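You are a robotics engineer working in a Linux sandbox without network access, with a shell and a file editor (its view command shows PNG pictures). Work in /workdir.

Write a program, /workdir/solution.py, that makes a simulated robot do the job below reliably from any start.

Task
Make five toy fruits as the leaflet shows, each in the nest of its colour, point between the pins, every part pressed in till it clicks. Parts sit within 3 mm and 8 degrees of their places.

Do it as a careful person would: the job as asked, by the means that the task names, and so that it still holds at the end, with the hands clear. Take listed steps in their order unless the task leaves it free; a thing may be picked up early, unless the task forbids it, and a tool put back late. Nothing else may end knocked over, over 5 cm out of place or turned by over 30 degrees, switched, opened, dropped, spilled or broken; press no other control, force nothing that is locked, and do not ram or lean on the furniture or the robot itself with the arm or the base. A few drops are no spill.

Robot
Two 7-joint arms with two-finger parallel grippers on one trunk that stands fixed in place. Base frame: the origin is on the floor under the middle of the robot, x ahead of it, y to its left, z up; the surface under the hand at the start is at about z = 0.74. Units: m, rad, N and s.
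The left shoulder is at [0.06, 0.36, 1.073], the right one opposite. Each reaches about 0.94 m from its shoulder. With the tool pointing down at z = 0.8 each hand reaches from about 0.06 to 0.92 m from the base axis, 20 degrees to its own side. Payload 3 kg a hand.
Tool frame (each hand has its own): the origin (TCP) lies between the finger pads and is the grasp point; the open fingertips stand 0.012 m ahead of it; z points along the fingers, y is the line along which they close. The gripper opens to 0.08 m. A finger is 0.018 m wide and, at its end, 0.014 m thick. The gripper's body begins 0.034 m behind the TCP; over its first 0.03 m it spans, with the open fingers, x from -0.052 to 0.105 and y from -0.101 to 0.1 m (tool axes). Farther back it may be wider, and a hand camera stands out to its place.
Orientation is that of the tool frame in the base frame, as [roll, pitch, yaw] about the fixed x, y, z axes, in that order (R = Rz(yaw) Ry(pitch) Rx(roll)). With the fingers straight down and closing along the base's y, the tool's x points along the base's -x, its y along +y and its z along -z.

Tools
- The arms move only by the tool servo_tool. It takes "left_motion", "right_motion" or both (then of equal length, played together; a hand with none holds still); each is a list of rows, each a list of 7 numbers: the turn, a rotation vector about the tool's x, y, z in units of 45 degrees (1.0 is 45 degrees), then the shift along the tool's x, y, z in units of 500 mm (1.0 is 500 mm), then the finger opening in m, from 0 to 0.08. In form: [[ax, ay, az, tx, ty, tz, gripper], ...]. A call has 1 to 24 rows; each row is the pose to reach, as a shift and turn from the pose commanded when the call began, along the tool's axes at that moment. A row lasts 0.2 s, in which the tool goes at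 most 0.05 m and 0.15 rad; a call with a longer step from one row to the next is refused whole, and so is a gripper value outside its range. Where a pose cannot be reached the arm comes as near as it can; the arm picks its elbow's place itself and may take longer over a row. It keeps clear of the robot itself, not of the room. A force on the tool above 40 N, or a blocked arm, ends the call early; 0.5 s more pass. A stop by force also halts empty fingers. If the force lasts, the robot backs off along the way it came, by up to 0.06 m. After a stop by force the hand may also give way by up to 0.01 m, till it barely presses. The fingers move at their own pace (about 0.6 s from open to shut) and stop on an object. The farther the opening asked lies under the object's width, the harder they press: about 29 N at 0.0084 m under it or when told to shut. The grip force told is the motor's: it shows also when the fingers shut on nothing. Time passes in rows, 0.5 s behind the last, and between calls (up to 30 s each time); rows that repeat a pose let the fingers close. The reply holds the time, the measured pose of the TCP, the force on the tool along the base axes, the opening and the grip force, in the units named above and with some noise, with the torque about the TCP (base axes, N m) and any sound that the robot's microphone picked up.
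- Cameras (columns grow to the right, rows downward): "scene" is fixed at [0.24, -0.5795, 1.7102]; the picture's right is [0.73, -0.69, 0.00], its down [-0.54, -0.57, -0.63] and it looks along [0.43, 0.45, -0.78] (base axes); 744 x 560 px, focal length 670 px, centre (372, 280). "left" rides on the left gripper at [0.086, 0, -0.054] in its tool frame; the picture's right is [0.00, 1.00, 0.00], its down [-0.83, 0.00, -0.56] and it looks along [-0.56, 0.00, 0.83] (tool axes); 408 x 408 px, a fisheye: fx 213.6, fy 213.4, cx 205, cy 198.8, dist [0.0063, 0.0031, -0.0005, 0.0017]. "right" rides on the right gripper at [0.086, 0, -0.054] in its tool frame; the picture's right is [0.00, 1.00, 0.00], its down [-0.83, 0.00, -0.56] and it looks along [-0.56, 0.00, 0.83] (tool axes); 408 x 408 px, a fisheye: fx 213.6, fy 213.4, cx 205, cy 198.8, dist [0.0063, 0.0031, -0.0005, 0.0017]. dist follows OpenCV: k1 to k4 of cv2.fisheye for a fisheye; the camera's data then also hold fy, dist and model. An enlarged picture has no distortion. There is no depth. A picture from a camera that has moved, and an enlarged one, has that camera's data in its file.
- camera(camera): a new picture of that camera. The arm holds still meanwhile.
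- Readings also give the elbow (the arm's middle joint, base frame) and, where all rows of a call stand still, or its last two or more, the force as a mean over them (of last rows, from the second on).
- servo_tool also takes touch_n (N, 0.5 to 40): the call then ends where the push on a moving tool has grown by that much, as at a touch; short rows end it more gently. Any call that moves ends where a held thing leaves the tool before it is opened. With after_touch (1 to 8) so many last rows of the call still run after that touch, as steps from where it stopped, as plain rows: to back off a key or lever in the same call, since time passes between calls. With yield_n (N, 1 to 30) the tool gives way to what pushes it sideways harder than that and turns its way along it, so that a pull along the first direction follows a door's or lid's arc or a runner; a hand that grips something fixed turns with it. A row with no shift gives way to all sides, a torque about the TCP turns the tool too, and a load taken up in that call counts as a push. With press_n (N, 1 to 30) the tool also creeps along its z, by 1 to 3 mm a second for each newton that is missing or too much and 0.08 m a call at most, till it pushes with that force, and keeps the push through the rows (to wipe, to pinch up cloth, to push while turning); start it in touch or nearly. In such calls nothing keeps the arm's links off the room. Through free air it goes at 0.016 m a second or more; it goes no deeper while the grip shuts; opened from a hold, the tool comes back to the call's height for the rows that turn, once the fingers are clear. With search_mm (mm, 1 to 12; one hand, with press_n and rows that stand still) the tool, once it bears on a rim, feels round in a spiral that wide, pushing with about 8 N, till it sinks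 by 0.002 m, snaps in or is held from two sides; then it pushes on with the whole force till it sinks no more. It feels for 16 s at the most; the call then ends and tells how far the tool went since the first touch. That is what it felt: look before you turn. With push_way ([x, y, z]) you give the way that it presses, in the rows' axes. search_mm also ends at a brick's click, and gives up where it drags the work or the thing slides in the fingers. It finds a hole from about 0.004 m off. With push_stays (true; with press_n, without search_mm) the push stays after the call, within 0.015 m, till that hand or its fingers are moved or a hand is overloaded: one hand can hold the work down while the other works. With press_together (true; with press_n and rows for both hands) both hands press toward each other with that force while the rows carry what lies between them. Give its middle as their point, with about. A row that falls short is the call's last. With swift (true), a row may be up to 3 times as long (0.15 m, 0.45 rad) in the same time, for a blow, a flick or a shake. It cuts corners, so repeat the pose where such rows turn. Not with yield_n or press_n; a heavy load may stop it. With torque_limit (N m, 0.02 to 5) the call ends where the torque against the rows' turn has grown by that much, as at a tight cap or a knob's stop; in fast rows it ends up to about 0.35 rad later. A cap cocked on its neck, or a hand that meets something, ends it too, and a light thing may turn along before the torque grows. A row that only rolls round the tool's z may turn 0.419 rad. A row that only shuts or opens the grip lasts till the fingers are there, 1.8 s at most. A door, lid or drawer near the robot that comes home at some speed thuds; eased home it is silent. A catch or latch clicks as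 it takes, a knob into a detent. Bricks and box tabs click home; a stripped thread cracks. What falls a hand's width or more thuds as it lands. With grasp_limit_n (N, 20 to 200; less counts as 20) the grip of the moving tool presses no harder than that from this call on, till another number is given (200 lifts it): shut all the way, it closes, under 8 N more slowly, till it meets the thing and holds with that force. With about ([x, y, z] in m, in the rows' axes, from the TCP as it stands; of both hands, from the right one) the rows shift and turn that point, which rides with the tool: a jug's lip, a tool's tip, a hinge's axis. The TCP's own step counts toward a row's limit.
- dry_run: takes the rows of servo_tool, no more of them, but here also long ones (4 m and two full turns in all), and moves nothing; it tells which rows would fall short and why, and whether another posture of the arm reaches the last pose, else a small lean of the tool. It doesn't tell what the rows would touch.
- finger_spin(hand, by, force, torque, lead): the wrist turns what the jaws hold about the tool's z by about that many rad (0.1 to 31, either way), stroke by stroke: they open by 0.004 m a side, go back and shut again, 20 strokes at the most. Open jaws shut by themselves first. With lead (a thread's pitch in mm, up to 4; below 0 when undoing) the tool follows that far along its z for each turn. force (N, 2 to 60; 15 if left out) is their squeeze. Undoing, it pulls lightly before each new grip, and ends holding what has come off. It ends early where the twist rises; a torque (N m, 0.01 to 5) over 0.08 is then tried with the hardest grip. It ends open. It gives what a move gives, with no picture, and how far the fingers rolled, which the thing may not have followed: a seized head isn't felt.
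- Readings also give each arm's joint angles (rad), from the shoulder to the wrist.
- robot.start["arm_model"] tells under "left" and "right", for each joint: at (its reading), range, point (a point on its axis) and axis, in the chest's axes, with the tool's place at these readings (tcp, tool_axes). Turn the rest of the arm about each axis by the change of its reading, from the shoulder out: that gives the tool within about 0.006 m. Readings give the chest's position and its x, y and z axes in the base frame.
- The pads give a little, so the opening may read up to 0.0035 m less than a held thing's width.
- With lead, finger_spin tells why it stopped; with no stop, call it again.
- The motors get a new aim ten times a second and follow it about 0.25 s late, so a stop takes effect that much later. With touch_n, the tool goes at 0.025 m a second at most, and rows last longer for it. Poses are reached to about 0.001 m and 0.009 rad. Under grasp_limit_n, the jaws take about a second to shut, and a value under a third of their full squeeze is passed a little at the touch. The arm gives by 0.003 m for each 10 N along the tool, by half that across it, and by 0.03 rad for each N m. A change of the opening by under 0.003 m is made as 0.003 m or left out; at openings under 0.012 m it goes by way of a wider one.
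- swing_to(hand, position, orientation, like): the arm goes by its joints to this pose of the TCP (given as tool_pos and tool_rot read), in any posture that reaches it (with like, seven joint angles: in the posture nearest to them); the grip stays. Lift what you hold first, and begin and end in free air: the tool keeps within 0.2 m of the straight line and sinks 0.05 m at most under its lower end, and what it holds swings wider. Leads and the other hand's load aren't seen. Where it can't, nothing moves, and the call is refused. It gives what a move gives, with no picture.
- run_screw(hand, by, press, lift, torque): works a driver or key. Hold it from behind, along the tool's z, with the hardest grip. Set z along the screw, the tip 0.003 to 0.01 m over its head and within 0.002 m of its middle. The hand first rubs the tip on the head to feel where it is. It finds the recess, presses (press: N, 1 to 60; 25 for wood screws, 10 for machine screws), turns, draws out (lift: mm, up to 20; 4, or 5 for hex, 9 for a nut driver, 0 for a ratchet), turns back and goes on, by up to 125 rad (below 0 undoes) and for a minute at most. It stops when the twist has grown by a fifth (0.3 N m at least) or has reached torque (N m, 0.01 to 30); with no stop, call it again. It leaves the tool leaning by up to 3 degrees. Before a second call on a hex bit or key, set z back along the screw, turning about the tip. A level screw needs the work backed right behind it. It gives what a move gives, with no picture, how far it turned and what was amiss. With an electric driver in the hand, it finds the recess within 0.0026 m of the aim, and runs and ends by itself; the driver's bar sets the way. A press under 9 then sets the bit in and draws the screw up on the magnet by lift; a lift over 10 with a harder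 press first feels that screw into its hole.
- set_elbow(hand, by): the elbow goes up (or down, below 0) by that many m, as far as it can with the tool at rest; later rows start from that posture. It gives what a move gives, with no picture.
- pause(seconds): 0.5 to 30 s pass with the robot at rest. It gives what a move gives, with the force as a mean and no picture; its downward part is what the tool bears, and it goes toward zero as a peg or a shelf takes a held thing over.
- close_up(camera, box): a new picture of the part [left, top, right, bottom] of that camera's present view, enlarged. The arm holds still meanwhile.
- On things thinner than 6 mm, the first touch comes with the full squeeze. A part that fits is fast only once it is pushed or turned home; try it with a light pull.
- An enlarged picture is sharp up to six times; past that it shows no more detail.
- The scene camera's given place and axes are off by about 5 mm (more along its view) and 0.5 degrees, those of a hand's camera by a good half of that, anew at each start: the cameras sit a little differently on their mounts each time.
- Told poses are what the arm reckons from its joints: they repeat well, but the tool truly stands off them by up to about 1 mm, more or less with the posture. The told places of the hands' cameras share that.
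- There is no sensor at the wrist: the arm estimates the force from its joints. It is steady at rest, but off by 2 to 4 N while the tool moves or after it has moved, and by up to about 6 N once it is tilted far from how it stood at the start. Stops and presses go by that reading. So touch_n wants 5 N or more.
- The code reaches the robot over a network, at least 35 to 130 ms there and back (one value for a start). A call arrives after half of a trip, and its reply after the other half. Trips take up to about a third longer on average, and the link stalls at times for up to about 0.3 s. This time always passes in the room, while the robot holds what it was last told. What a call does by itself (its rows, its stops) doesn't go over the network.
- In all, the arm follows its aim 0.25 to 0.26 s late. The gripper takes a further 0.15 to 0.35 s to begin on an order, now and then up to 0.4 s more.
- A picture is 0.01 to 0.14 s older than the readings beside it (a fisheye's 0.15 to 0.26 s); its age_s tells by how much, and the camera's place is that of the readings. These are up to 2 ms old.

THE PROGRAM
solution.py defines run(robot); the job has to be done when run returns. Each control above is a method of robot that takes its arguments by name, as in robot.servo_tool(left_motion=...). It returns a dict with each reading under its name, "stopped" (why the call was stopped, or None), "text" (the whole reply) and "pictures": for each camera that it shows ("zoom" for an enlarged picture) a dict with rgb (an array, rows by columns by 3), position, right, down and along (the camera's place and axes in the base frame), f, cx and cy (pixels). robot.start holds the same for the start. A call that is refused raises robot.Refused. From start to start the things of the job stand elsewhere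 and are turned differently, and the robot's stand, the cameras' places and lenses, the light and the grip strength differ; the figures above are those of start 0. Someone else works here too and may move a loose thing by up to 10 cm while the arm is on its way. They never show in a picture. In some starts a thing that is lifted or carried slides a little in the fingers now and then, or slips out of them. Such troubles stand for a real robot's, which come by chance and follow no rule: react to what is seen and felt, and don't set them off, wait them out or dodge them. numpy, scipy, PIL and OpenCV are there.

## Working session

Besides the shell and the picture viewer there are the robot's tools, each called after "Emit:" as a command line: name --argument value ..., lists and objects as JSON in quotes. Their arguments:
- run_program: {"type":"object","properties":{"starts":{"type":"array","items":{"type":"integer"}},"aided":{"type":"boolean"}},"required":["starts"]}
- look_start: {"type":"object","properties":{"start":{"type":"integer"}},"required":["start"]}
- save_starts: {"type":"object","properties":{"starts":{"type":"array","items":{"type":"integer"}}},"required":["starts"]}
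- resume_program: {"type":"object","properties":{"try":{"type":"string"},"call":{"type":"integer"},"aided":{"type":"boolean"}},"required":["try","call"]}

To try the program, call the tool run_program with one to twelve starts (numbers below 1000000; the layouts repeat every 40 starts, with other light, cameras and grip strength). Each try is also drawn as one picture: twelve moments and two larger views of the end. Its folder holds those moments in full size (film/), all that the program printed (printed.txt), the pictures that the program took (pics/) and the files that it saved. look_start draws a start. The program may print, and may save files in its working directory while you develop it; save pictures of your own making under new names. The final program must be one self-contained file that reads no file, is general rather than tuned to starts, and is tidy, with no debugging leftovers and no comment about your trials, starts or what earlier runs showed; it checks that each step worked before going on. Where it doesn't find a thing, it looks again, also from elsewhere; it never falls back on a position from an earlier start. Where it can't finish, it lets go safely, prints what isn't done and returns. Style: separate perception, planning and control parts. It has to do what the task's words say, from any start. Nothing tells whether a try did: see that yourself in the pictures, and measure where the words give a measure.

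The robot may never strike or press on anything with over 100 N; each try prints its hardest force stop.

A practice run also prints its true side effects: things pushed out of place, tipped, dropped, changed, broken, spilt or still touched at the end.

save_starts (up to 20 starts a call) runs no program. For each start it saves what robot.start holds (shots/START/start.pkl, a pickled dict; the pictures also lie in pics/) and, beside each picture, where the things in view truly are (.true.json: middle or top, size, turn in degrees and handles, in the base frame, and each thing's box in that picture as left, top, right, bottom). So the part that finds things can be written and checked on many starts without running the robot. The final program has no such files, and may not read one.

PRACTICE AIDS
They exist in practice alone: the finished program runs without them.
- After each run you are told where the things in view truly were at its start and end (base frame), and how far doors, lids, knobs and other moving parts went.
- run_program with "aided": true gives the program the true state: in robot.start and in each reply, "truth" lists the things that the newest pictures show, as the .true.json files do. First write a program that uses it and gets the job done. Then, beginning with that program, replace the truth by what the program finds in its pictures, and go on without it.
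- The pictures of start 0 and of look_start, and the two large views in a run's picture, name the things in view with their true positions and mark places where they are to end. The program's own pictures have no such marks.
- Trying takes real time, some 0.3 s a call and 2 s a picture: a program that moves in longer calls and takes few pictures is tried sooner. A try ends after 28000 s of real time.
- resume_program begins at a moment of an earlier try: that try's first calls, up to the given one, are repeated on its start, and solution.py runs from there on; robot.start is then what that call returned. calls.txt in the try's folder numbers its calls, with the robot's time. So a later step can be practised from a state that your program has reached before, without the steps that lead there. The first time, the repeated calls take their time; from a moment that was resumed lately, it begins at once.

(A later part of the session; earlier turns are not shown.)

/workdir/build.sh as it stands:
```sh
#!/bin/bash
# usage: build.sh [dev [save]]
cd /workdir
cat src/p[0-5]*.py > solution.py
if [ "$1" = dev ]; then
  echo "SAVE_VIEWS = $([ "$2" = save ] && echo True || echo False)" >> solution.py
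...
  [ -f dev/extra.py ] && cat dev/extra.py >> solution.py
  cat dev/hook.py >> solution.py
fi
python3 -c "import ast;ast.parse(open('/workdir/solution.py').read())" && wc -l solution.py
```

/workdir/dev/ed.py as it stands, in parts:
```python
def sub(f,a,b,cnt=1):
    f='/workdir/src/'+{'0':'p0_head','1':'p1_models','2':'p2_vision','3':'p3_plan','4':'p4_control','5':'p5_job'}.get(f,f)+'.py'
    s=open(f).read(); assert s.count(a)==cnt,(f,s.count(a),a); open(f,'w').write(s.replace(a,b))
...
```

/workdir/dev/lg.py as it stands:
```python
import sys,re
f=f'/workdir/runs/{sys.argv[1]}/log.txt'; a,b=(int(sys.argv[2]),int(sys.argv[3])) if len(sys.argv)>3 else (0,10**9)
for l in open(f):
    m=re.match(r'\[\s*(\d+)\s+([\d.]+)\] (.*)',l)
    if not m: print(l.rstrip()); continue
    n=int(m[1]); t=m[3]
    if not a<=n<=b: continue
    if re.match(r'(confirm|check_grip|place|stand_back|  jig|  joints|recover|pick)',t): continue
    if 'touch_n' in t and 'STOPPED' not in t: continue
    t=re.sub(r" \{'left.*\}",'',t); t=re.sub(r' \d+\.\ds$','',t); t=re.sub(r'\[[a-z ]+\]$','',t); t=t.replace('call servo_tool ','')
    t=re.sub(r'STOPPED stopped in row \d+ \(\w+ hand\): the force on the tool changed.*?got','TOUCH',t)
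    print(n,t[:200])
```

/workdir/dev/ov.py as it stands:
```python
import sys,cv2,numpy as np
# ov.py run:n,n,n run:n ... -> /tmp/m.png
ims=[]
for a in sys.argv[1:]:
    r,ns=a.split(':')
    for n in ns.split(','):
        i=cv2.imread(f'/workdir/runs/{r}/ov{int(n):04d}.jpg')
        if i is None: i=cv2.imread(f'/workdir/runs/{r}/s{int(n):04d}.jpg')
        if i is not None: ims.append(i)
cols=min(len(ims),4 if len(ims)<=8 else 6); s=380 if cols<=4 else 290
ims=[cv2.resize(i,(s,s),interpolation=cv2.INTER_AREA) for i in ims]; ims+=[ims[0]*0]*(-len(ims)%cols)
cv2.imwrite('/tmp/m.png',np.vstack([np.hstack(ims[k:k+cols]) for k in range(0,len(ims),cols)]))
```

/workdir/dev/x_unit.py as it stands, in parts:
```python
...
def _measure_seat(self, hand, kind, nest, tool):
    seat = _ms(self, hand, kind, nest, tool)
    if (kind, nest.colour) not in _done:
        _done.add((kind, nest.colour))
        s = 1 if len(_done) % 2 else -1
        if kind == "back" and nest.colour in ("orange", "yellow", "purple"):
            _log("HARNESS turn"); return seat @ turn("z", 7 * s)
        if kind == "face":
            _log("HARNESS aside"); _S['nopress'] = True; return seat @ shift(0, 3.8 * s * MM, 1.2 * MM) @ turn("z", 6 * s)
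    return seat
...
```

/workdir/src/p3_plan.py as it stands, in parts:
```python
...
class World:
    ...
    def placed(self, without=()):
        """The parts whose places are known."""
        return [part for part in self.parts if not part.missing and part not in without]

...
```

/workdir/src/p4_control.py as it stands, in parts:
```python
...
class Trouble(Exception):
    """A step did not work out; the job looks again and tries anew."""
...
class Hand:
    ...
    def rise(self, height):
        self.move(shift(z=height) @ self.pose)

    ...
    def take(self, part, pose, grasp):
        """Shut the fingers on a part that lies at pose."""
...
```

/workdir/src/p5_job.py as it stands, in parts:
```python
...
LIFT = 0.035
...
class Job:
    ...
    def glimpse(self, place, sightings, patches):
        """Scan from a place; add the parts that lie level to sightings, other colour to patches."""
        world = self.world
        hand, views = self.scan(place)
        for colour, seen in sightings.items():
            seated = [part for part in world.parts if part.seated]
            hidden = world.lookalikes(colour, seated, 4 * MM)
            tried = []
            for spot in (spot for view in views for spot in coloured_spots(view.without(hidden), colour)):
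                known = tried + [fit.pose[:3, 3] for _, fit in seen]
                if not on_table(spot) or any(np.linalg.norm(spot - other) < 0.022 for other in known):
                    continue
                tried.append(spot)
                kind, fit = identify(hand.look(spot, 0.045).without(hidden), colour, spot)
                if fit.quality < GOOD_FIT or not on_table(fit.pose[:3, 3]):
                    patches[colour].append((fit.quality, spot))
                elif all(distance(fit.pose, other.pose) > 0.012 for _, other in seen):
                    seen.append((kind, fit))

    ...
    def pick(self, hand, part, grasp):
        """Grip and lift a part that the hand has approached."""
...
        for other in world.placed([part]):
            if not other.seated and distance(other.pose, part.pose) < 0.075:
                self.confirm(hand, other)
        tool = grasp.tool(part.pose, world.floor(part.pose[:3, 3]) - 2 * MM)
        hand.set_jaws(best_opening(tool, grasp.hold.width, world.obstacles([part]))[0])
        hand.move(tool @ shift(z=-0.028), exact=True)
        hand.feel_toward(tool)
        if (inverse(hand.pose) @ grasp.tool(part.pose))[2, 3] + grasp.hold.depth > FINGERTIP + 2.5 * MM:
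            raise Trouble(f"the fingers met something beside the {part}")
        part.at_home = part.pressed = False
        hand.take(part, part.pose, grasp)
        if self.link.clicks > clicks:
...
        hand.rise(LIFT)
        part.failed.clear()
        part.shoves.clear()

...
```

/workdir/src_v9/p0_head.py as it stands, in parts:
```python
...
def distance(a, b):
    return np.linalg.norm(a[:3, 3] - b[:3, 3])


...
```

```bash
cd /workdir; cat > dev/e21.py <<'EOF'
from ed import *
sub('5','''        world = self.world
        for other in world.placed([part]):
            if not other.seated and distance(other.pose, part.pose) < 0.075:''','''        world, clicks = self.world, self.link.clicks
        for other in world.placed([part]):
            if not other.seated and distance(other.pose, part.pose) < 0.075:''')
sub('5','''        hand.take(part, part.pose, grasp)
        hand.rise(LIFT)
''','''        hand.take(part, part.pose, grasp)
        if self.link.clicks > clicks:
            raise Trouble(f"the {part} clicked as it was gripped")
        hand.rise(LIFT)
''')
EOF
cd dev && python3 e21.py; cd ..; sed -i 's/if kind == "back" and nest.colour in ("orange", "yellow", "purple")/if False/' dev/extra.py; ./build.sh dev; grep -n "def clear_hands" -A 18 src/p5_job.py | head -22
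```

```text
2180 solution.py
424:    def clear_hands(self):
425-        """After trouble: draw the hands back, and lay down or give up what they hold."""
426-        self.link.call("pause", seconds=1.5)
427-        for hand in sorted(self.hands.values(), key=lambda hand: hand.load is not None):
428-            part = hand.load
429-            if part is not None and hand.opening < EMPTY_GRIP:
430-                part.pose, part.missing, hand.load = hand.pose @ hand.grip, True, None
431-            if hand.load is not None and self.new_joints > 0:
432-                self.stand_back(hand, hand.release(), hand.pose @ hand.grip)
433-            at_work = hand.pose[2, 3] < TRAVEL_Z - 0.02 or lies_level(hand.pose)
434-            if hand.load is None and at_work and hand.back_off(0.04):
435-                self.let_go()
436-                raise Trouble(f"the {hand.side} hand is caught")
437-            if hand.twisted:
438-                hand.swing()
439-            if hand.load is not None:
440-                self.set_down(hand)
441-
442-    def let_go(self):
```

Emit:
run_program --starts '[328,329,332]' --aided true

```text
start 328: the program ran to its end; ended at 2441 s after 1390 calls; force stops 4, the hardest at 64 N; side effects: none; picture: runs/086_start328/film.png
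truly, at the start (base frame, m): orange back shell middle [0.578, 0.181, 0.752], turned -52.0 degrees; dark leaf sprig middle [0.747, -0.056, 0.758], turned -86.0 degrees; orange face shell middle [0.655, -0.436, 0.768], turned -122.0 degrees; yellow back shell middle [0.71, 0.144, 0.752], turned -92.0 degrees; dark leaf sprig middle [0.748, -0.116, 0.758], turned -97.0 degrees; yellow face shell middle [0.711, -0.476, 0.768], turned -67.0 degrees; red back shell middle [0.596, 0.123, 0.752], turned -7.0 degrees; dark leaf sprig middle [0.748, -0.18, 0.758], turned -88.0 degrees; red face shell middle [0.593, -0.419, 0.768], turned -92.0 degrees; purple back shell middle [0.684, 0.204, 0.752], turned 83.0 degrees; dark leaf sprig middle [0.749, -0.242, 0.758], turned -82.0 degrees; purple face shell middle [0.589, -0.486, 0.768], turned -152.0 degrees; green back shell middle [0.643, 0.159, 0.752], turned -137.0 degrees; dark leaf sprig middle [0.749, -0.303, 0.758], turned -93.0 degrees; green face shell middle [0.653, -0.499, 0.768], turned -87.0 degrees; peg board middle [0.644, -0.463, 0.756], turned -102.0 degrees
truly, at the end (base frame, m): orange back shell middle [0.628, -0.01, 0.762], turned -90.0 degrees; dark leaf sprig middle [0.605, -0.01, 0.771], turned -90.0 degrees; orange face shell middle [0.628, -0.01, 0.78], turned -90.0 degrees; yellow back shell middle [0.628, -0.072, 0.762], turned -89.0 degrees; dark leaf sprig middle [0.605, -0.072, 0.771], turned -88.0 degrees; yellow face shell middle [0.628, -0.072, 0.78], turned -89.0 degrees; red back shell middle [0.628, -0.134, 0.762], turned -90.0 degrees; dark leaf sprig middle [0.605, -0.134, 0.771], turned -90.0 degrees; red face shell middle [0.628, -0.134, 0.78], turned -88.0 degrees; purple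 back shell middle [0.628, -0.196, 0.762], turned -89.0 degrees; dark leaf sprig middle [0.605, -0.196, 0.771], turned -89.0 degrees; purple face shell middle [0.628, -0.196, 0.78], turned -90.0 degrees; green back shell middle [0.628, -0.258, 0.762], turned -90.0 degrees; dark leaf sprig middle [0.605, -0.258, 0.771], turned -91.0 degrees; green face shell middle [0.628, -0.258, 0.78], turned -90.0 degrees; peg board middle [0.644, -0.463, 0.756], turned -102.0 degrees
calls 1390 time 2441.4 elbow -0.6052 985

start 329: the program ran to its end; ended at 1165 s after 774 calls; force stops 0; side effects: none; picture: runs/086_start329/film.png
truly, at the start (base frame, m): orange back shell middle [0.587, 0.171, 0.752], turned -32.0 degrees; dark leaf sprig middle [0.864, -0.053, 0.758], turned -86.0 degrees; orange face shell middle [0.706, -0.389, 0.768], turned -106.0 degrees; yellow back shell middle [0.724, 0.182, 0.752], turned -72.0 degrees; dark leaf sprig middle [0.864, -0.113, 0.758], turned -97.0 degrees; yellow face shell middle [0.771, -0.412, 0.768], turned -51.0 degrees; red back shell middle [0.624, 0.123, 0.752], turned 13.0 degrees; dark leaf sprig middle [0.864, -0.176, 0.758], turned -88.0 degrees; red face shell middle [0.642, -0.39, 0.768], turned -76.0 degrees; purple back shell middle [0.679, 0.228, 0.752], turned 103.0 degrees; dark leaf sprig middle [0.864, -0.239, 0.758], turned -82.0 degrees; purple face shell middle [0.658, -0.456, 0.768], turned -136.0 degrees; green back shell middle [0.656, 0.173, 0.752], turned -117.0 degrees; dark leaf sprig middle [0.864, -0.3, 0.758], turned -93.0 degrees; green face shell middle [0.723, -0.45, 0.768], turned -71.0 degrees; small steel tray middle [0.651, 0.173, 0.747], turned 33.0 degrees
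truly, at the end (base frame, m): orange back shell middle [0.728, -0.01, 0.762], turned -90.0 degrees; dark leaf sprig middle [0.705, -0.01, 0.771], turned -89.0 degrees; orange face shell middle [0.728, -0.01, 0.78], turned -88.0 degrees; yellow back shell middle [0.728, -0.072, 0.762], turned -89.0 degrees; dark leaf sprig middle [0.705, -0.072, 0.771], turned -89.0 degrees; yellow face shell middle [0.728, -0.072, 0.78], turned -89.0 degrees; red back shell middle [0.728, -0.134, 0.762], turned -90.0 degrees; dark leaf sprig middle [0.705, -0.134, 0.771], turned -90.0 degrees; red face shell middle [0.728, -0.134, 0.78], turned -89.0 degrees; purple back shell middle [0.728, -0.196, 0.762], turned -90.0 degrees; dark leaf sprig middle [0.705, -0.196, 0.771], turned -91.0 degrees; purple face shell middle [0.728, -0.196, 0.78], turned -90.0 degrees; green back shell middle [0.728, -0.258, 0.762], turned -90.0 degrees; dark leaf sprig middle [0.704, -0.258, 0.771], turned -91.0 degrees; green face shell middle [0.728, -0.258, 0.78], turned -89.0 degrees; peg board middle [0.703, -0.418, 0.756], turned -86.0 degrees
calls 774 time 1164.7 elbow -0.4231 268

start 332: the program ran to its end; ended at 1118 s after 740 calls; force stops 0; side effects: none; picture: runs/086_start332/film.png
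truly, at the start (base frame, m): orange back shell middle [0.716, 0.326, 0.752], turned -79.0 degrees; dark leaf sprig middle [0.813, 0.052, 0.758], turned -93.0 degrees; orange face shell middle [0.59, -0.334, 0.768], turned -89.0 degrees; yellow back shell middle [0.817, 0.233, 0.752], turned -119.0 degrees; dark leaf sprig middle [0.806, -0.008, 0.758], turned -104.0 degrees; yellow face shell middle [0.659, -0.337, 0.768], turned -34.0 degrees; red back shell middle [0.706, 0.267, 0.752], turned -34.0 degrees; dark leaf sprig middle [0.798, -0.071, 0.758], turned -95.0 degrees; red face shell middle [0.529, -0.354, 0.768], turned -59.0 degrees; purple back shell middle [0.821, 0.298, 0.752], turned 56.0 degrees; dark leaf sprig middle [0.791, -0.134, 0.758], turned -89.0 degrees; purple face shell middle [0.563, -0.412, 0.768], turned -119.0 degrees; green back shell middle [0.765, 0.277, 0.752], turned -164.0 degrees; dark leaf sprig middle [0.784, -0.194, 0.758], turned -100.0 degrees; green face shell middle [0.623, -0.388, 0.768], turned -54.0 degrees; peg board middle [0.595, -0.363, 0.756], turned -69.0 degrees
truly, at the end (base frame, m): orange back shell middle [0.678, 0.09, 0.762], turned -90.0 degrees; dark leaf sprig middle [0.655, 0.09, 0.771], turned -90.0 degrees; orange face shell middle [0.678, 0.09, 0.78], turned -90.0 degrees; yellow back shell middle [0.678, 0.028, 0.762], turned -90.0 degrees; dark leaf sprig middle [0.655, 0.028, 0.771], turned -90.0 degrees; yellow face shell middle [0.678, 0.028, 0.78], turned -90.0 degrees; red back shell middle [0.678, -0.034, 0.762], turned -90.0 degrees; dark leaf sprig middle [0.655, -0.034, 0.771], turned -90.0 degrees; red face shell middle [0.678, -0.034, 0.78], turned -90.0 degrees; purple back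 shell middle [0.678, -0.096, 0.762], turned -90.0 degrees; dark leaf sprig middle [0.655, -0.096, 0.771], turned -88.0 degrees; purple face shell middle [0.678, -0.096, 0.78], turned -90.0 degrees; green back shell middle [0.678, -0.158, 0.762], turned -90.0 degrees; dark leaf sprig middle [0.655, -0.158, 0.771], turned -90.0 degrees; green face shell middle [0.678, -0.158, 0.78], turned -90.0 degrees; peg board middle [0.595, -0.363, 0.756], turned -69.0 degrees
calls 740 time 1117.8 elbow -0.3881 682
```

```bash
cd /workdir; grep -E "HARNESS deep|put_back|PRINT|STOPPED" runs/086_start328/log.txt | sed -E 's/call servo_tool//; s/\(the readings are[^)]*\)//; s/the commanded pose is now the measured one//' | cut -c1-215 | head -30
```

```text
[ 138  175.6]     {} STOPPED stopped in row 12 (right hand): the held thing left the tool;  [] [0.3, -0.9, 0.1] [0.6319, -0.1164, 0.8294] 0.0
[ 138  175.6] PRINT Trouble: the orange face shell slipped out of the fingers
[ 191  268.1]     {'touch_n': 9} STOPPED stopped in row 2 (right hand): the force on the tool changed by as much as was asked; the commanded pose now lies on the row's line, as far along as the tool got [] [0.9, -1.
[ 213  322.5] PRINT Trouble: the fingers missed the orange face shell
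[ 227  375.3]     {'touch_n': 6} STOPPED stopped in row 18 (right hand): the force on the tool changed by as much as was asked; the commanded pose now lies on the row's line, as far along as the tool got [] [-2.5, -
[ 236  392.2]     {'touch_n': 7} STOPPED stopped in row 19 (right hand): the force on the tool changed by as much as was asked; the commanded pose now lies on the row's line, as far along as the tool got [] [-0.6, -
[ 253  417.1] HARNESS deep
[ 260  430.2] put_back right 
[ 410  693.6] PRINT Trouble: the left arm fell short
[ 414  704.1]     {'touch_n': 6} STOPPED stopped in row 14 (left hand): the force on the tool changed by as much as was asked; the commanded pose now lies on the row's line, as far along as the tool got [] [0.7, 2.0
[ 590  982.1]     {} STOPPED stopped in row 3 (right hand): the held thing left the tool;  [] [0.1, -2.7, 0.0] [0.5966, -0.258, 0.8047] 0.0
[ 590  982.1] PRINT Trouble: the sprig slipped out of the fingers
[ 658 1124.3]     {'touch_n': 6} STOPPED stopped in row 16 (right hand): the force on the tool changed by as much as was asked; the commanded pose now lies on the row's line, as far along as the tool got [] [-0.4, -
[ 669 1145.2]     {'touch_n': 7} STOPPED stopped in row 17 (right hand): the force on the tool changed by as much as was asked; the commanded pose now lies on the row's line, as far along as the tool got [] [-0.9, 0
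[ 723 1230.9] put_back right 
[ 793 1342.0] HARNESS deep
[ 800 1355.0] put_back right 
[ 804 1363.0]     {'touch_n': 7} STOPPED stopped in row 19 (right hand): the force on the tool changed by as much as was asked; the commanded pose now lies on the row's line, as far along as the tool got [] [-3.3, -
[ 892 1500.8] HARNESS deep
[ 899 1513.8] put_back right 
[ 936 1596.7]     {} STOPPED stopped in row 3 (right hand): the force on the tool passed its limit at 58 N ;  [] [3.1, -0.8, -1.4] [0.624, -0.2574, 0.7717] 0.0355
[ 936 1596.7] PRINT Trouble: the right arm stopped in row 3 (right hand): the force on the tool passed its limit at 58 N ; 
[ 938 1599.8]     {} STOPPED stopped in row 2 (right hand): the force on the tool passed its limit at 49 N ;  [] [5.6, 0.2, -1.2] [0.6237, -0.2572, 0.7722] 0.0355
[ 938 1599.8] PRINT While recovering: the right arm stopped in row 2 (right hand): the force on the tool passed its limit at 49 N ; 
[ 940 1602.8]     {} STOPPED stopped in row 2 (right hand): the force on the tool passed its limit at 51 N ;  [] [1.4, -0.6, -0.4] [0.6235, -0.2573, 0.7726] 0.0355
[ 940 1602.8] PRINT While recovering: the right arm stopped in row 2 (right hand): the force on the tool passed its limit at 51 N ; 
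[ 942 1605.8]     {} STOPPED stopped in row 2 (right hand): the force on the tool passed its limit at 64 N ;  [] [0.3, -1.7, 0.1] [0.6234, -0.2575, 0.773] 0.0355
[ 942 1605.8] PRINT While recovering: the right arm stopped in row 2 (right hand): the force on the tool passed its limit at 64 N ; 
[ 981 1665.5] PRINT Trouble: a joint popped as the green face shell was lifted
[ 988 1681.0]     {'touch_n': 6} STOPPED stopped in row 17 (right hand): the force on the tool changed by as much as was asked; the commanded pose now lies on the row's line, as far along as the tool got [] [-1.3, -
```

```bash
cd /workdir; python3 dev/lg.py 086_start328 716 726 | cut -c1-150;  echo; python3 dev/lg.py 086_start328 899 992 | sed -E 's/STOPPED.*limit at/STOP/' | cut -c1-150 | grep -v "While\|pause"; python3 dev/ov.py 086_start328:$(ls runs/086_start328/ov09[0-5]*.jpg | sed -E 's/.*ov0*([0-9]+).jpg/\1/' | tr '\n' ',' | sed 's/,$//')
```

```text
716   find1 face yellow q0.97 (622.9,-67.3,771.8) h9.9 l1.7 ERR [-0.5  0.4 -8.3] yaw 1.9 
716   groove (622.9,-67.3,771.8) h9.9 l1.7 -> (622.9,-67.3,771.8) h7.9 l1.7 ERR [-0.5  0.2 -8.3] yaw -0.1 
716 advance face yellow
716 PLAN yellow face shell at (622.9,-67.3,771.8) h7.9 l1.7: right TIP_HOLD az0 p0  -> seat cost 1 risk 1
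718   find1 face yellow q1.00 (623.2,-67.2,771.7) h9.8 l2.3 ERR [-0.3  0.4 -8.4] yaw 1.8 
718   groove (623.2,-67.2,771.7) h9.8 l2.3 -> (623.2,-67.2,771.7) h7.8 l2.3 ERR [-0.2  0.3 -8.4] yaw -0.2 
723    {}  ['heard: pop'] [0.3, -0.7, -1.9] [0.6233, -0.0676, 0.8181] 0.0329
723   grip d[ 0.3  0.2 11.9] r[   0.1 -179.9    0.3] 0.0329
723 put_back right 

899    {}  ['heard: pop'] [-0.8, -1.9, -2.1] [0.6253, -0.2546, 0.8147] 0.0326
899   grip d[-0.1  0.2 10.9] r[  0.  179.9   0.1] 0.0326
899 put_back right 
904    {'press_n': 16}  ['heard: snap'] [-7.8, -3.6, 15.4] [0.6259, -0.2574, 0.78] 0.0326
909   find1 face green q0.52 (622.4,-257.0,766.6) h-24.4 l0.5 ERR [-2.3 -0.5  4.6] yaw -24.4 
909   groove (618.8,-257.3,772.2) h-24.4 l0.5 -> (618.8,-257.3,772.2) h-20.4 l0.5 ERR [-5.8 -0.6 10.3] yaw -20.4 
909 advance face green
909 inspect green face shell 
916   find3 face green q0.77 (625.1,-257.0,761.4) h7.0 l2.6 ERR [ 0.7  1.4 -0.5] yaw 7.0 
916 PLAN green face shell at (625.1,-257.0,761.4) h7.0 l2.6: right TIP_HOLD az0 p0  -> seat cost 11 risk 11
919   find1 face green q0.00 (625.1,-257.0,761.4) h7.0 l2.6 ERR [ 0.7  1.4 -0.5] yaw 7.0 
919 advance face green
919 inspect green face shell 
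926   find3 face green q0.75 (624.9,-257.3,761.3) h5.5 l1.2 ERR [ 0.5  1.  -0.6] yaw 5.5 
926 PLAN green face shell at (624.9,-257.3,761.3) h5.5 l1.2: right TIP_HOLD az0 p0  -> seat cost 8 risk 8
929   find1 face green q0.00 (624.9,-257.3,761.3) h5.5 l1.2 ERR [ 0.5  1.  -0.6] yaw 5.5 
936    {} STOP 58 N (the readings are from after the stop); the commanded pose is now the measured one [] [3.1, -0.8, -1.4] [0.6
936 PRINT Trouble: the right arm stopped in row 3 (right hand): the force on the tool passed its limit at 58 N (the readings are from after the stop);
937 set_down right
938    {} STOP 49 N (the readings are from after the stop); the commanded pose is now the measured one [] [5.6, 0.2, -1.2] [0.62
939 set_down right
940    {} STOP 51 N (the readings are from after the stop); the commanded pose is now the measured one [] [1.4, -0.6, -0.4] [0.6
941 set_down right
942    {} STOP 64 N (the readings are from after the stop); the commanded pose is now the measured one [] [0.3, -1.7, 0.1] [0.62
943 advance face green
943 survey 
943 glimpse   
945    {}  ['heard: pop'] [-1.3, -2.1, -0.7] [0.5789, -0.2904, 1.0003] 0.0799
953   find1 back green q0.93 (585.5,-365.3,756.1) h-12.5 l0.6 ERR [ 1.  -0.1  8.1] yaw 179.5 
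953 glimpse   
961 inspect green face shell 
970   find3 face green q0.81 (584.7,-364.6,756.5) h-12.6 l179.4 ERR [0.2 0.6 8.4] yaw 179.4 
970 PLAN green face shell at (584.7,-364.6,756.5) h-12.6 l179.4: right DEEP_HOLD az42 p175  -> other hand cost 138 risk 18
974   find1 face green q0.85 (584.6,-364.2,755.8) h-12.1 l179.1 ERR [0.2 1.  7.8] yaw 179.9 
981   grip d[0.4 0.2 6.6] r[ -1.9   4.6 -42.2] 0.0326
981 PRINT Trouble: a joint popped as the green face shell was lifted
982   SWING right (584.9,-364.3,797.6) h-54.4 l176.1 [-1.011, 0.763, 0.932, 2.201, -0.915, 0.707, -1.62] -> False
985    swing [-1.543, 0.918, 1.648, 2.285, -0.932, 1.206, -1.56] [0.149, -0.6052, 1.2701]
985    call swing_to {'hand': 'right', 'position': [0.5503, -0.3648, 0.9702], 'orientation': [-3.138, 0.06800000000000006, -0.9489999999999998], 'like
985 set_down right
988    {'touch_n': 6} TOUCH [] [-1.3, -2.2, -1.1] [0.4407, -0.0326, 0.7626] 0.0326
992   find1 face green q0.83 (440.2,-32.4,755.7) h-0.2 l178.9 ERR [-0.2  0.5  7.7] yaw 179.8 
992 press_home orange face shell orange
```

View /tmp/m.png

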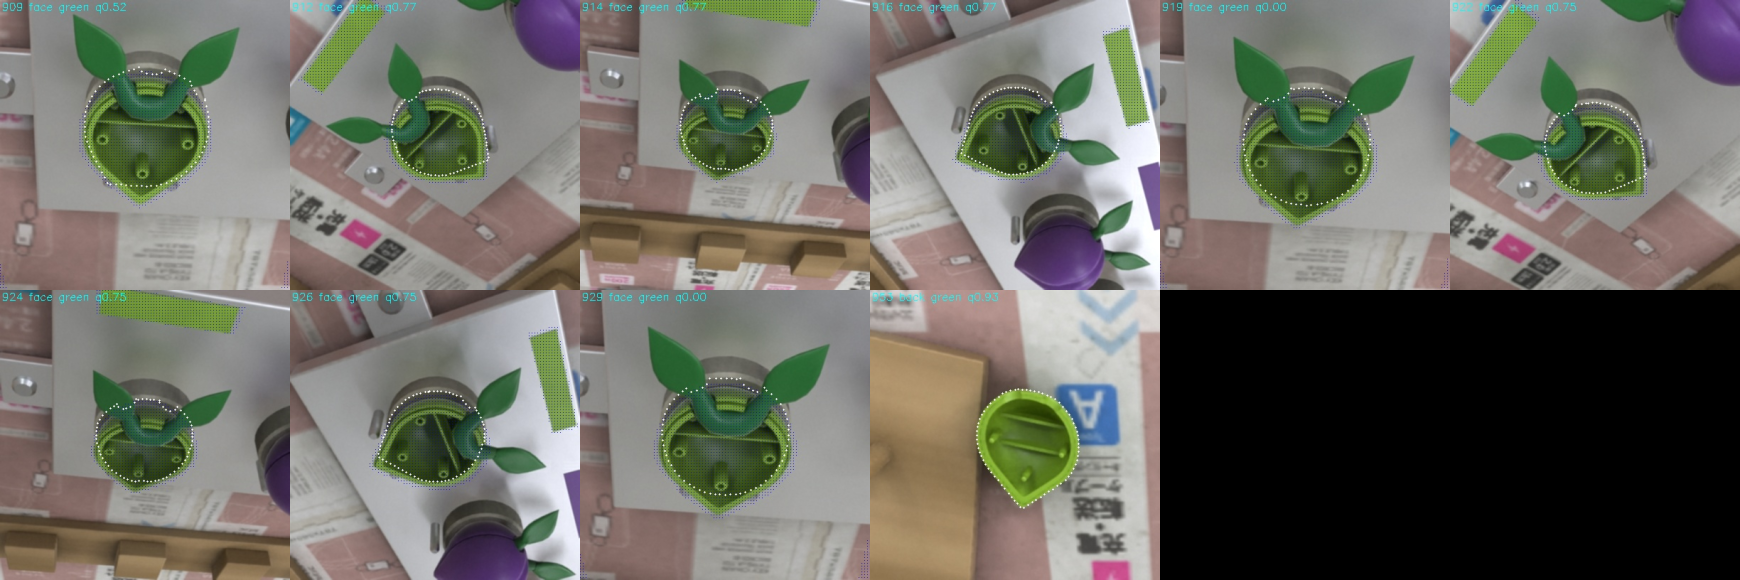

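```bash
cd /workdir && ls src dev && wc -l src/*.py && cat build.sh && cat src/p0*.py src/p1*.py
```

```text
dev:
base.py
c1.py
c2.py
c3.py
cal.py
cal2.pk
cal2.py
cal2_old.pk
cal3.py
col.py
dr.py
e1.py
e10.py
e11.py
e12.py
e13.py
e14.py
e15.py
e16.py
e17.py
e18.py
e19.py
e2.py
e20.py
e21.py
e3.py
e4.py
e5.py
e6.py
e7.py
e8.py
e9.py
ed.py
extra.py
fit.py
fit_shell.py
fit_sprig.py
fs.py
hook.py
lg.py
lib.py
log.txt
m7.npy
mk_stuck.py
mont.py
mounts.pk
ov.py
plc.py
rel.py
restfit.py
risk.py
scene.py
sm.py
st1.py
t1.py
t2.py
t3.py
t4.py
t5.py
t6.py
t7.py
t8.py
x_common.py
x_drop.py
x_drop2.py
x_drop3.py
x_fliptest.py
x_fork.py
x_head.py
x_init.py
x_lean.py
x_loop.py
x_release.py
x_stuck.py
x_tip.py
x_unit.py
x_upside.py
x_vee.py

src:
p0_head.py
p1_models.py
p2_vision.py
p3_plan.py
p4_control.py
p5_job.py
   91 src/p0_head.py
   87 src/p1_models.py
  426 src/p2_vision.py
  670 src/p3_plan.py
  185 src/p4_control.py
  551 src/p5_job.py
 2010 total
#!/bin/bash
# usage: build.sh [dev [save]]
cd /workdir
cat src/p[0-5]*.py > solution.py
if [ "$1" = dev ]; then
  echo "SAVE_VIEWS = $([ "$2" = save ] && echo True || echo False)" >> solution.py
  echo "WRAP = 'calibrate_cameras locate_leaflet locate_jig survey glimpse inspect confirm check_grip pick stand_back set_down place press_home recover advance finish hand_over push put_back'.split()" >> solution.py
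  [ -f dev/extra.py ] && cat dev/extra.py >> solution.py
  cat dev/hook.py >> solution.py
fi
python3 -c "import ast;ast.parse(open('/workdir/solution.py').read())" && wc -l solution.py
"""Assemble five toy fruits (back shell, leaf sprig, face shell) in the nests of a jig.

Perception fits shape models to the pictures of the hand cameras, planning chooses arms and
grasps, and control moves the hands. The job at the end of the file puts them together: a
part counts as fitted once it has been seen on its seat and heard to click.

Poses are 4 x 4 matrices in the base frame; lengths are in m, angles in degrees.
"""
import contextlib
import copy
import itertools
from collections import Counter
from dataclasses import dataclass, field

import cv2
import numpy as np
from scipy.ndimage import gaussian_filter1d
from scipy.optimize import linear_sum_assignment
from scipy.signal import lfilter
from scipy.spatial import cKDTree
from scipy.spatial.transform import Rotation

MM = 0.001


# ---------------------------------------------------------------------------------------
# Geometry
# ---------------------------------------------------------------------------------------

def rigid(position=(0, 0, 0), rotation=np.eye(3)):
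    pose = np.eye(4)
    pose[:3, :3], pose[:3, 3] = rotation, position
    return pose


def shift(x=0.0, y=0.0, z=0.0):
    return rigid((x, y, z))


def turn(axis, degrees):
    return rigid(rotation=Rotation.from_euler(axis, degrees, degrees=True).as_matrix())


def twist(six):
    """The pose for a shift in mm followed by a rotation vector in degrees."""
    return rigid(six[:3] * MM, cv2.Rodrigues(np.radians(six[3:]))[0])


def inverse(pose):
    return rigid(-pose[:3, 3] @ pose[:3, :3], pose[:3, :3].T)


def transform(pose, points):
    return points @ pose[:3, :3].T + pose[:3, 3]


def rotation_vector(pose):
    return Rotation.from_matrix(pose[:3, :3]).as_rotvec(degrees=True)


def distance(a, b):
    return np.linalg.norm(a[:3, 3] - b[:3, 3])


def angle(a, b):
    return np.linalg.norm(rotation_vector(inverse(a) @ b))


def heading(pose):
    return np.degrees(np.arctan2(pose[1, 0], pose[0, 0]))


def lean(pose):
    """How far the pose's z axis is off the upward vertical."""
    return np.degrees(np.arccos(np.clip(pose[2, 2], -1, 1)))


def tool_lean(tool):
    return 180 - lean(tool)


def lies_level(tool):
    return tool_lean(tool) > 65


def unit(vectors):
    return vectors / (np.linalg.norm(vectors, axis=-1, keepdims=True) + 1e-12)


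def grid(*axes):
    return np.stack(np.meshgrid(*axes, indexing="ij"), -1).reshape(-1, len(axes))


# ---------------------------------------------------------------------------------------
# Shapes of the parts, the jig and the hand
#
# A part's frame has x toward the fruit's point and z up as the part lies in the finished
# fruit. A shell's origin is the middle of its round rim; a sprig's lies between its stems.
# ---------------------------------------------------------------------------------------

SHELL_RADIUS = 17.1 * MM
TABLE_Z = 0.74
LABEL_Z = TABLE_Z + 12 * MM
PART_Z = TABLE_Z + 20 * MM
WORK_X, WORK_Y = (0.3, 1.0), (-0.7, 0.5)
LEAFLET_SIZE, LEAFLET_LEAN = (0.42, 0.3), 28.5
NEST_PITCH = 62 * MM
NEST_FROM_LABEL = shift(44.5 * MM, 0, 18 * MM)
SEAT_ON_BACK = {"sprig": shift(-20 * MM, 0, 1 * MM), "face": shift(0, 0, 1.3 * MM)}

HAND_DOWN = turn("y", 180)
CAMERA_MOUNT = shift(0.086, 0, -0.054) @ turn("y", -34.2) @ turn("z", 90)
FINGERTIP, PAD_MIDDLE = 12 * MM, 3 * MM


def shell_points(hollow_up):
    """Surface points of a half shell: a sphere drawn out to a point, with two notches."""
    def profile(azimuth):
        cone = np.arccos(17 / 23.8)
        flank = 17 / np.cos(np.clip(cone - np.abs(azimuth), 0, None))
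        return np.minimum(flank, 23.2)

    along, around = grid(np.radians(np.arange(0, 180.1, 0.75)),
                         np.radians(np.arange(0, 180.1, 1.0))).T
    rim = np.c_[np.cos(along), np.sin(along)] * profile(along)[:, None]
    points = np.c_[rim[:, 0], rim[:, 1] * np.cos(around), rim[:, 1] * np.sin(around)]
    edge = points[points[:, 2] < 1e-6]
    rings = [edge * (1 - inset / 17) for inset in np.linspace(0, 2, 7)]
    if hollow_up:
        points[:, 2] = np.minimum(points[:, 2], 15.7)
        rings += [edge * (1 - inset / 17) - [0, 0, lip]
                  for inset, lip in grid([0.8, 1.4, 2.0], [0.4, 0.8])]
    else:
        groove = 0.64 * np.exp(-(points[:, 1] / 1.9) ** 2) * np.clip(points[:, 2] / 5, 0, 1)
        points *= (1 - groove / 17)[:, None]
    points = np.vstack([points] + rings)

    sin, cos = np.sin(np.radians(24)), np.cos(np.radians(24))
    across = np.abs(points[:, 1]) * cos + points[:, 0] * sin
    depth = np.maximum(points[:, 2], 0) + 1e-3
    widen = np.maximum(3.4 / np.hypot(across, depth) - 1, 0) * (points[:, 0] < 0)
    points += widen[:, None] * np.c_[across * sin, across * cos * np.sign(points[:, 1]),
                                     depth * (points[:, 2] >= 0)]
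    return points * [1, 1, -1 if hollow_up else 1] * SHELL_RADIUS / 17


def sprig_points():
    """Surface points of a sprig: a U-shaped stalk with a leaf at each end."""
    knots = np.array([[9.43, 0, 3.3], [9.09, 3.03, 3.22], [6.98, 5.59, 2.71], [1.79, 7.88, 2.01]])
    x, y, radius = (np.interp(np.linspace(0, 3, 60), range(4), k) for k in knots.T)
    tangent = unit(gaussian_filter1d(np.c_[x, y], 5, axis=0, order=1, mode="nearest"))
    tangent[0] = 0, 1
    ring = np.linspace(0, 2 * np.pi, 100, endpoint=False)[:, None]
    stalk = np.stack([x + radius * tangent[:, 1] * np.cos(ring),
                      y - radius * tangent[:, 0] * np.cos(ring), radius * np.sin(ring)], -1)

    t = np.linspace(0, 1, 90)
    width = np.interp(t, np.linspace(0, 1, 8), [1.89, 3.8, 5.07, 5.46, 4.9, 3.57, 1.9, 0.15])
    root, tip = np.r_[knots[3, :2], 0], np.array([-14.33, 19.82, -0.29])
    side = unit(np.cross(tip - root, [0, 0, 1]))
    leaf = root + t[:, None] * (tip - root) + (width * np.cos(ring))[..., None] * side
    leaf[..., 2] += 5.4 * t * (1 - t) + 1.46 * np.sqrt(width / 5) * np.sin(ring)
    half = np.vstack([stalk.reshape(-1, 3), leaf.reshape(-1, 3)])
    return np.vstack([half, half * [1, -1, 1]]) * MM


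def finger_clouds(opening):
    """Corner points of each finger in the tool's frame, with a margin."""
    tip = grid([-0.010, 0.010], [-0.002, 0.015], [-0.007, 0.013])
    root = grid([-0.013, 0.013], [0.015, 0.03], [-0.034])
    corners = np.vstack([tip, root]) + [0, opening / 2, 0]
    return [corners, corners * [1, -1, 1]]


def thin_out(points, spacing):
    """One point for each cell of a grid: the one that lies farthest out."""
    points = points[np.argsort(-np.linalg.norm(points, axis=1))]
    return points[np.unique(np.round(points / spacing), axis=0, return_index=True)[1]]
```

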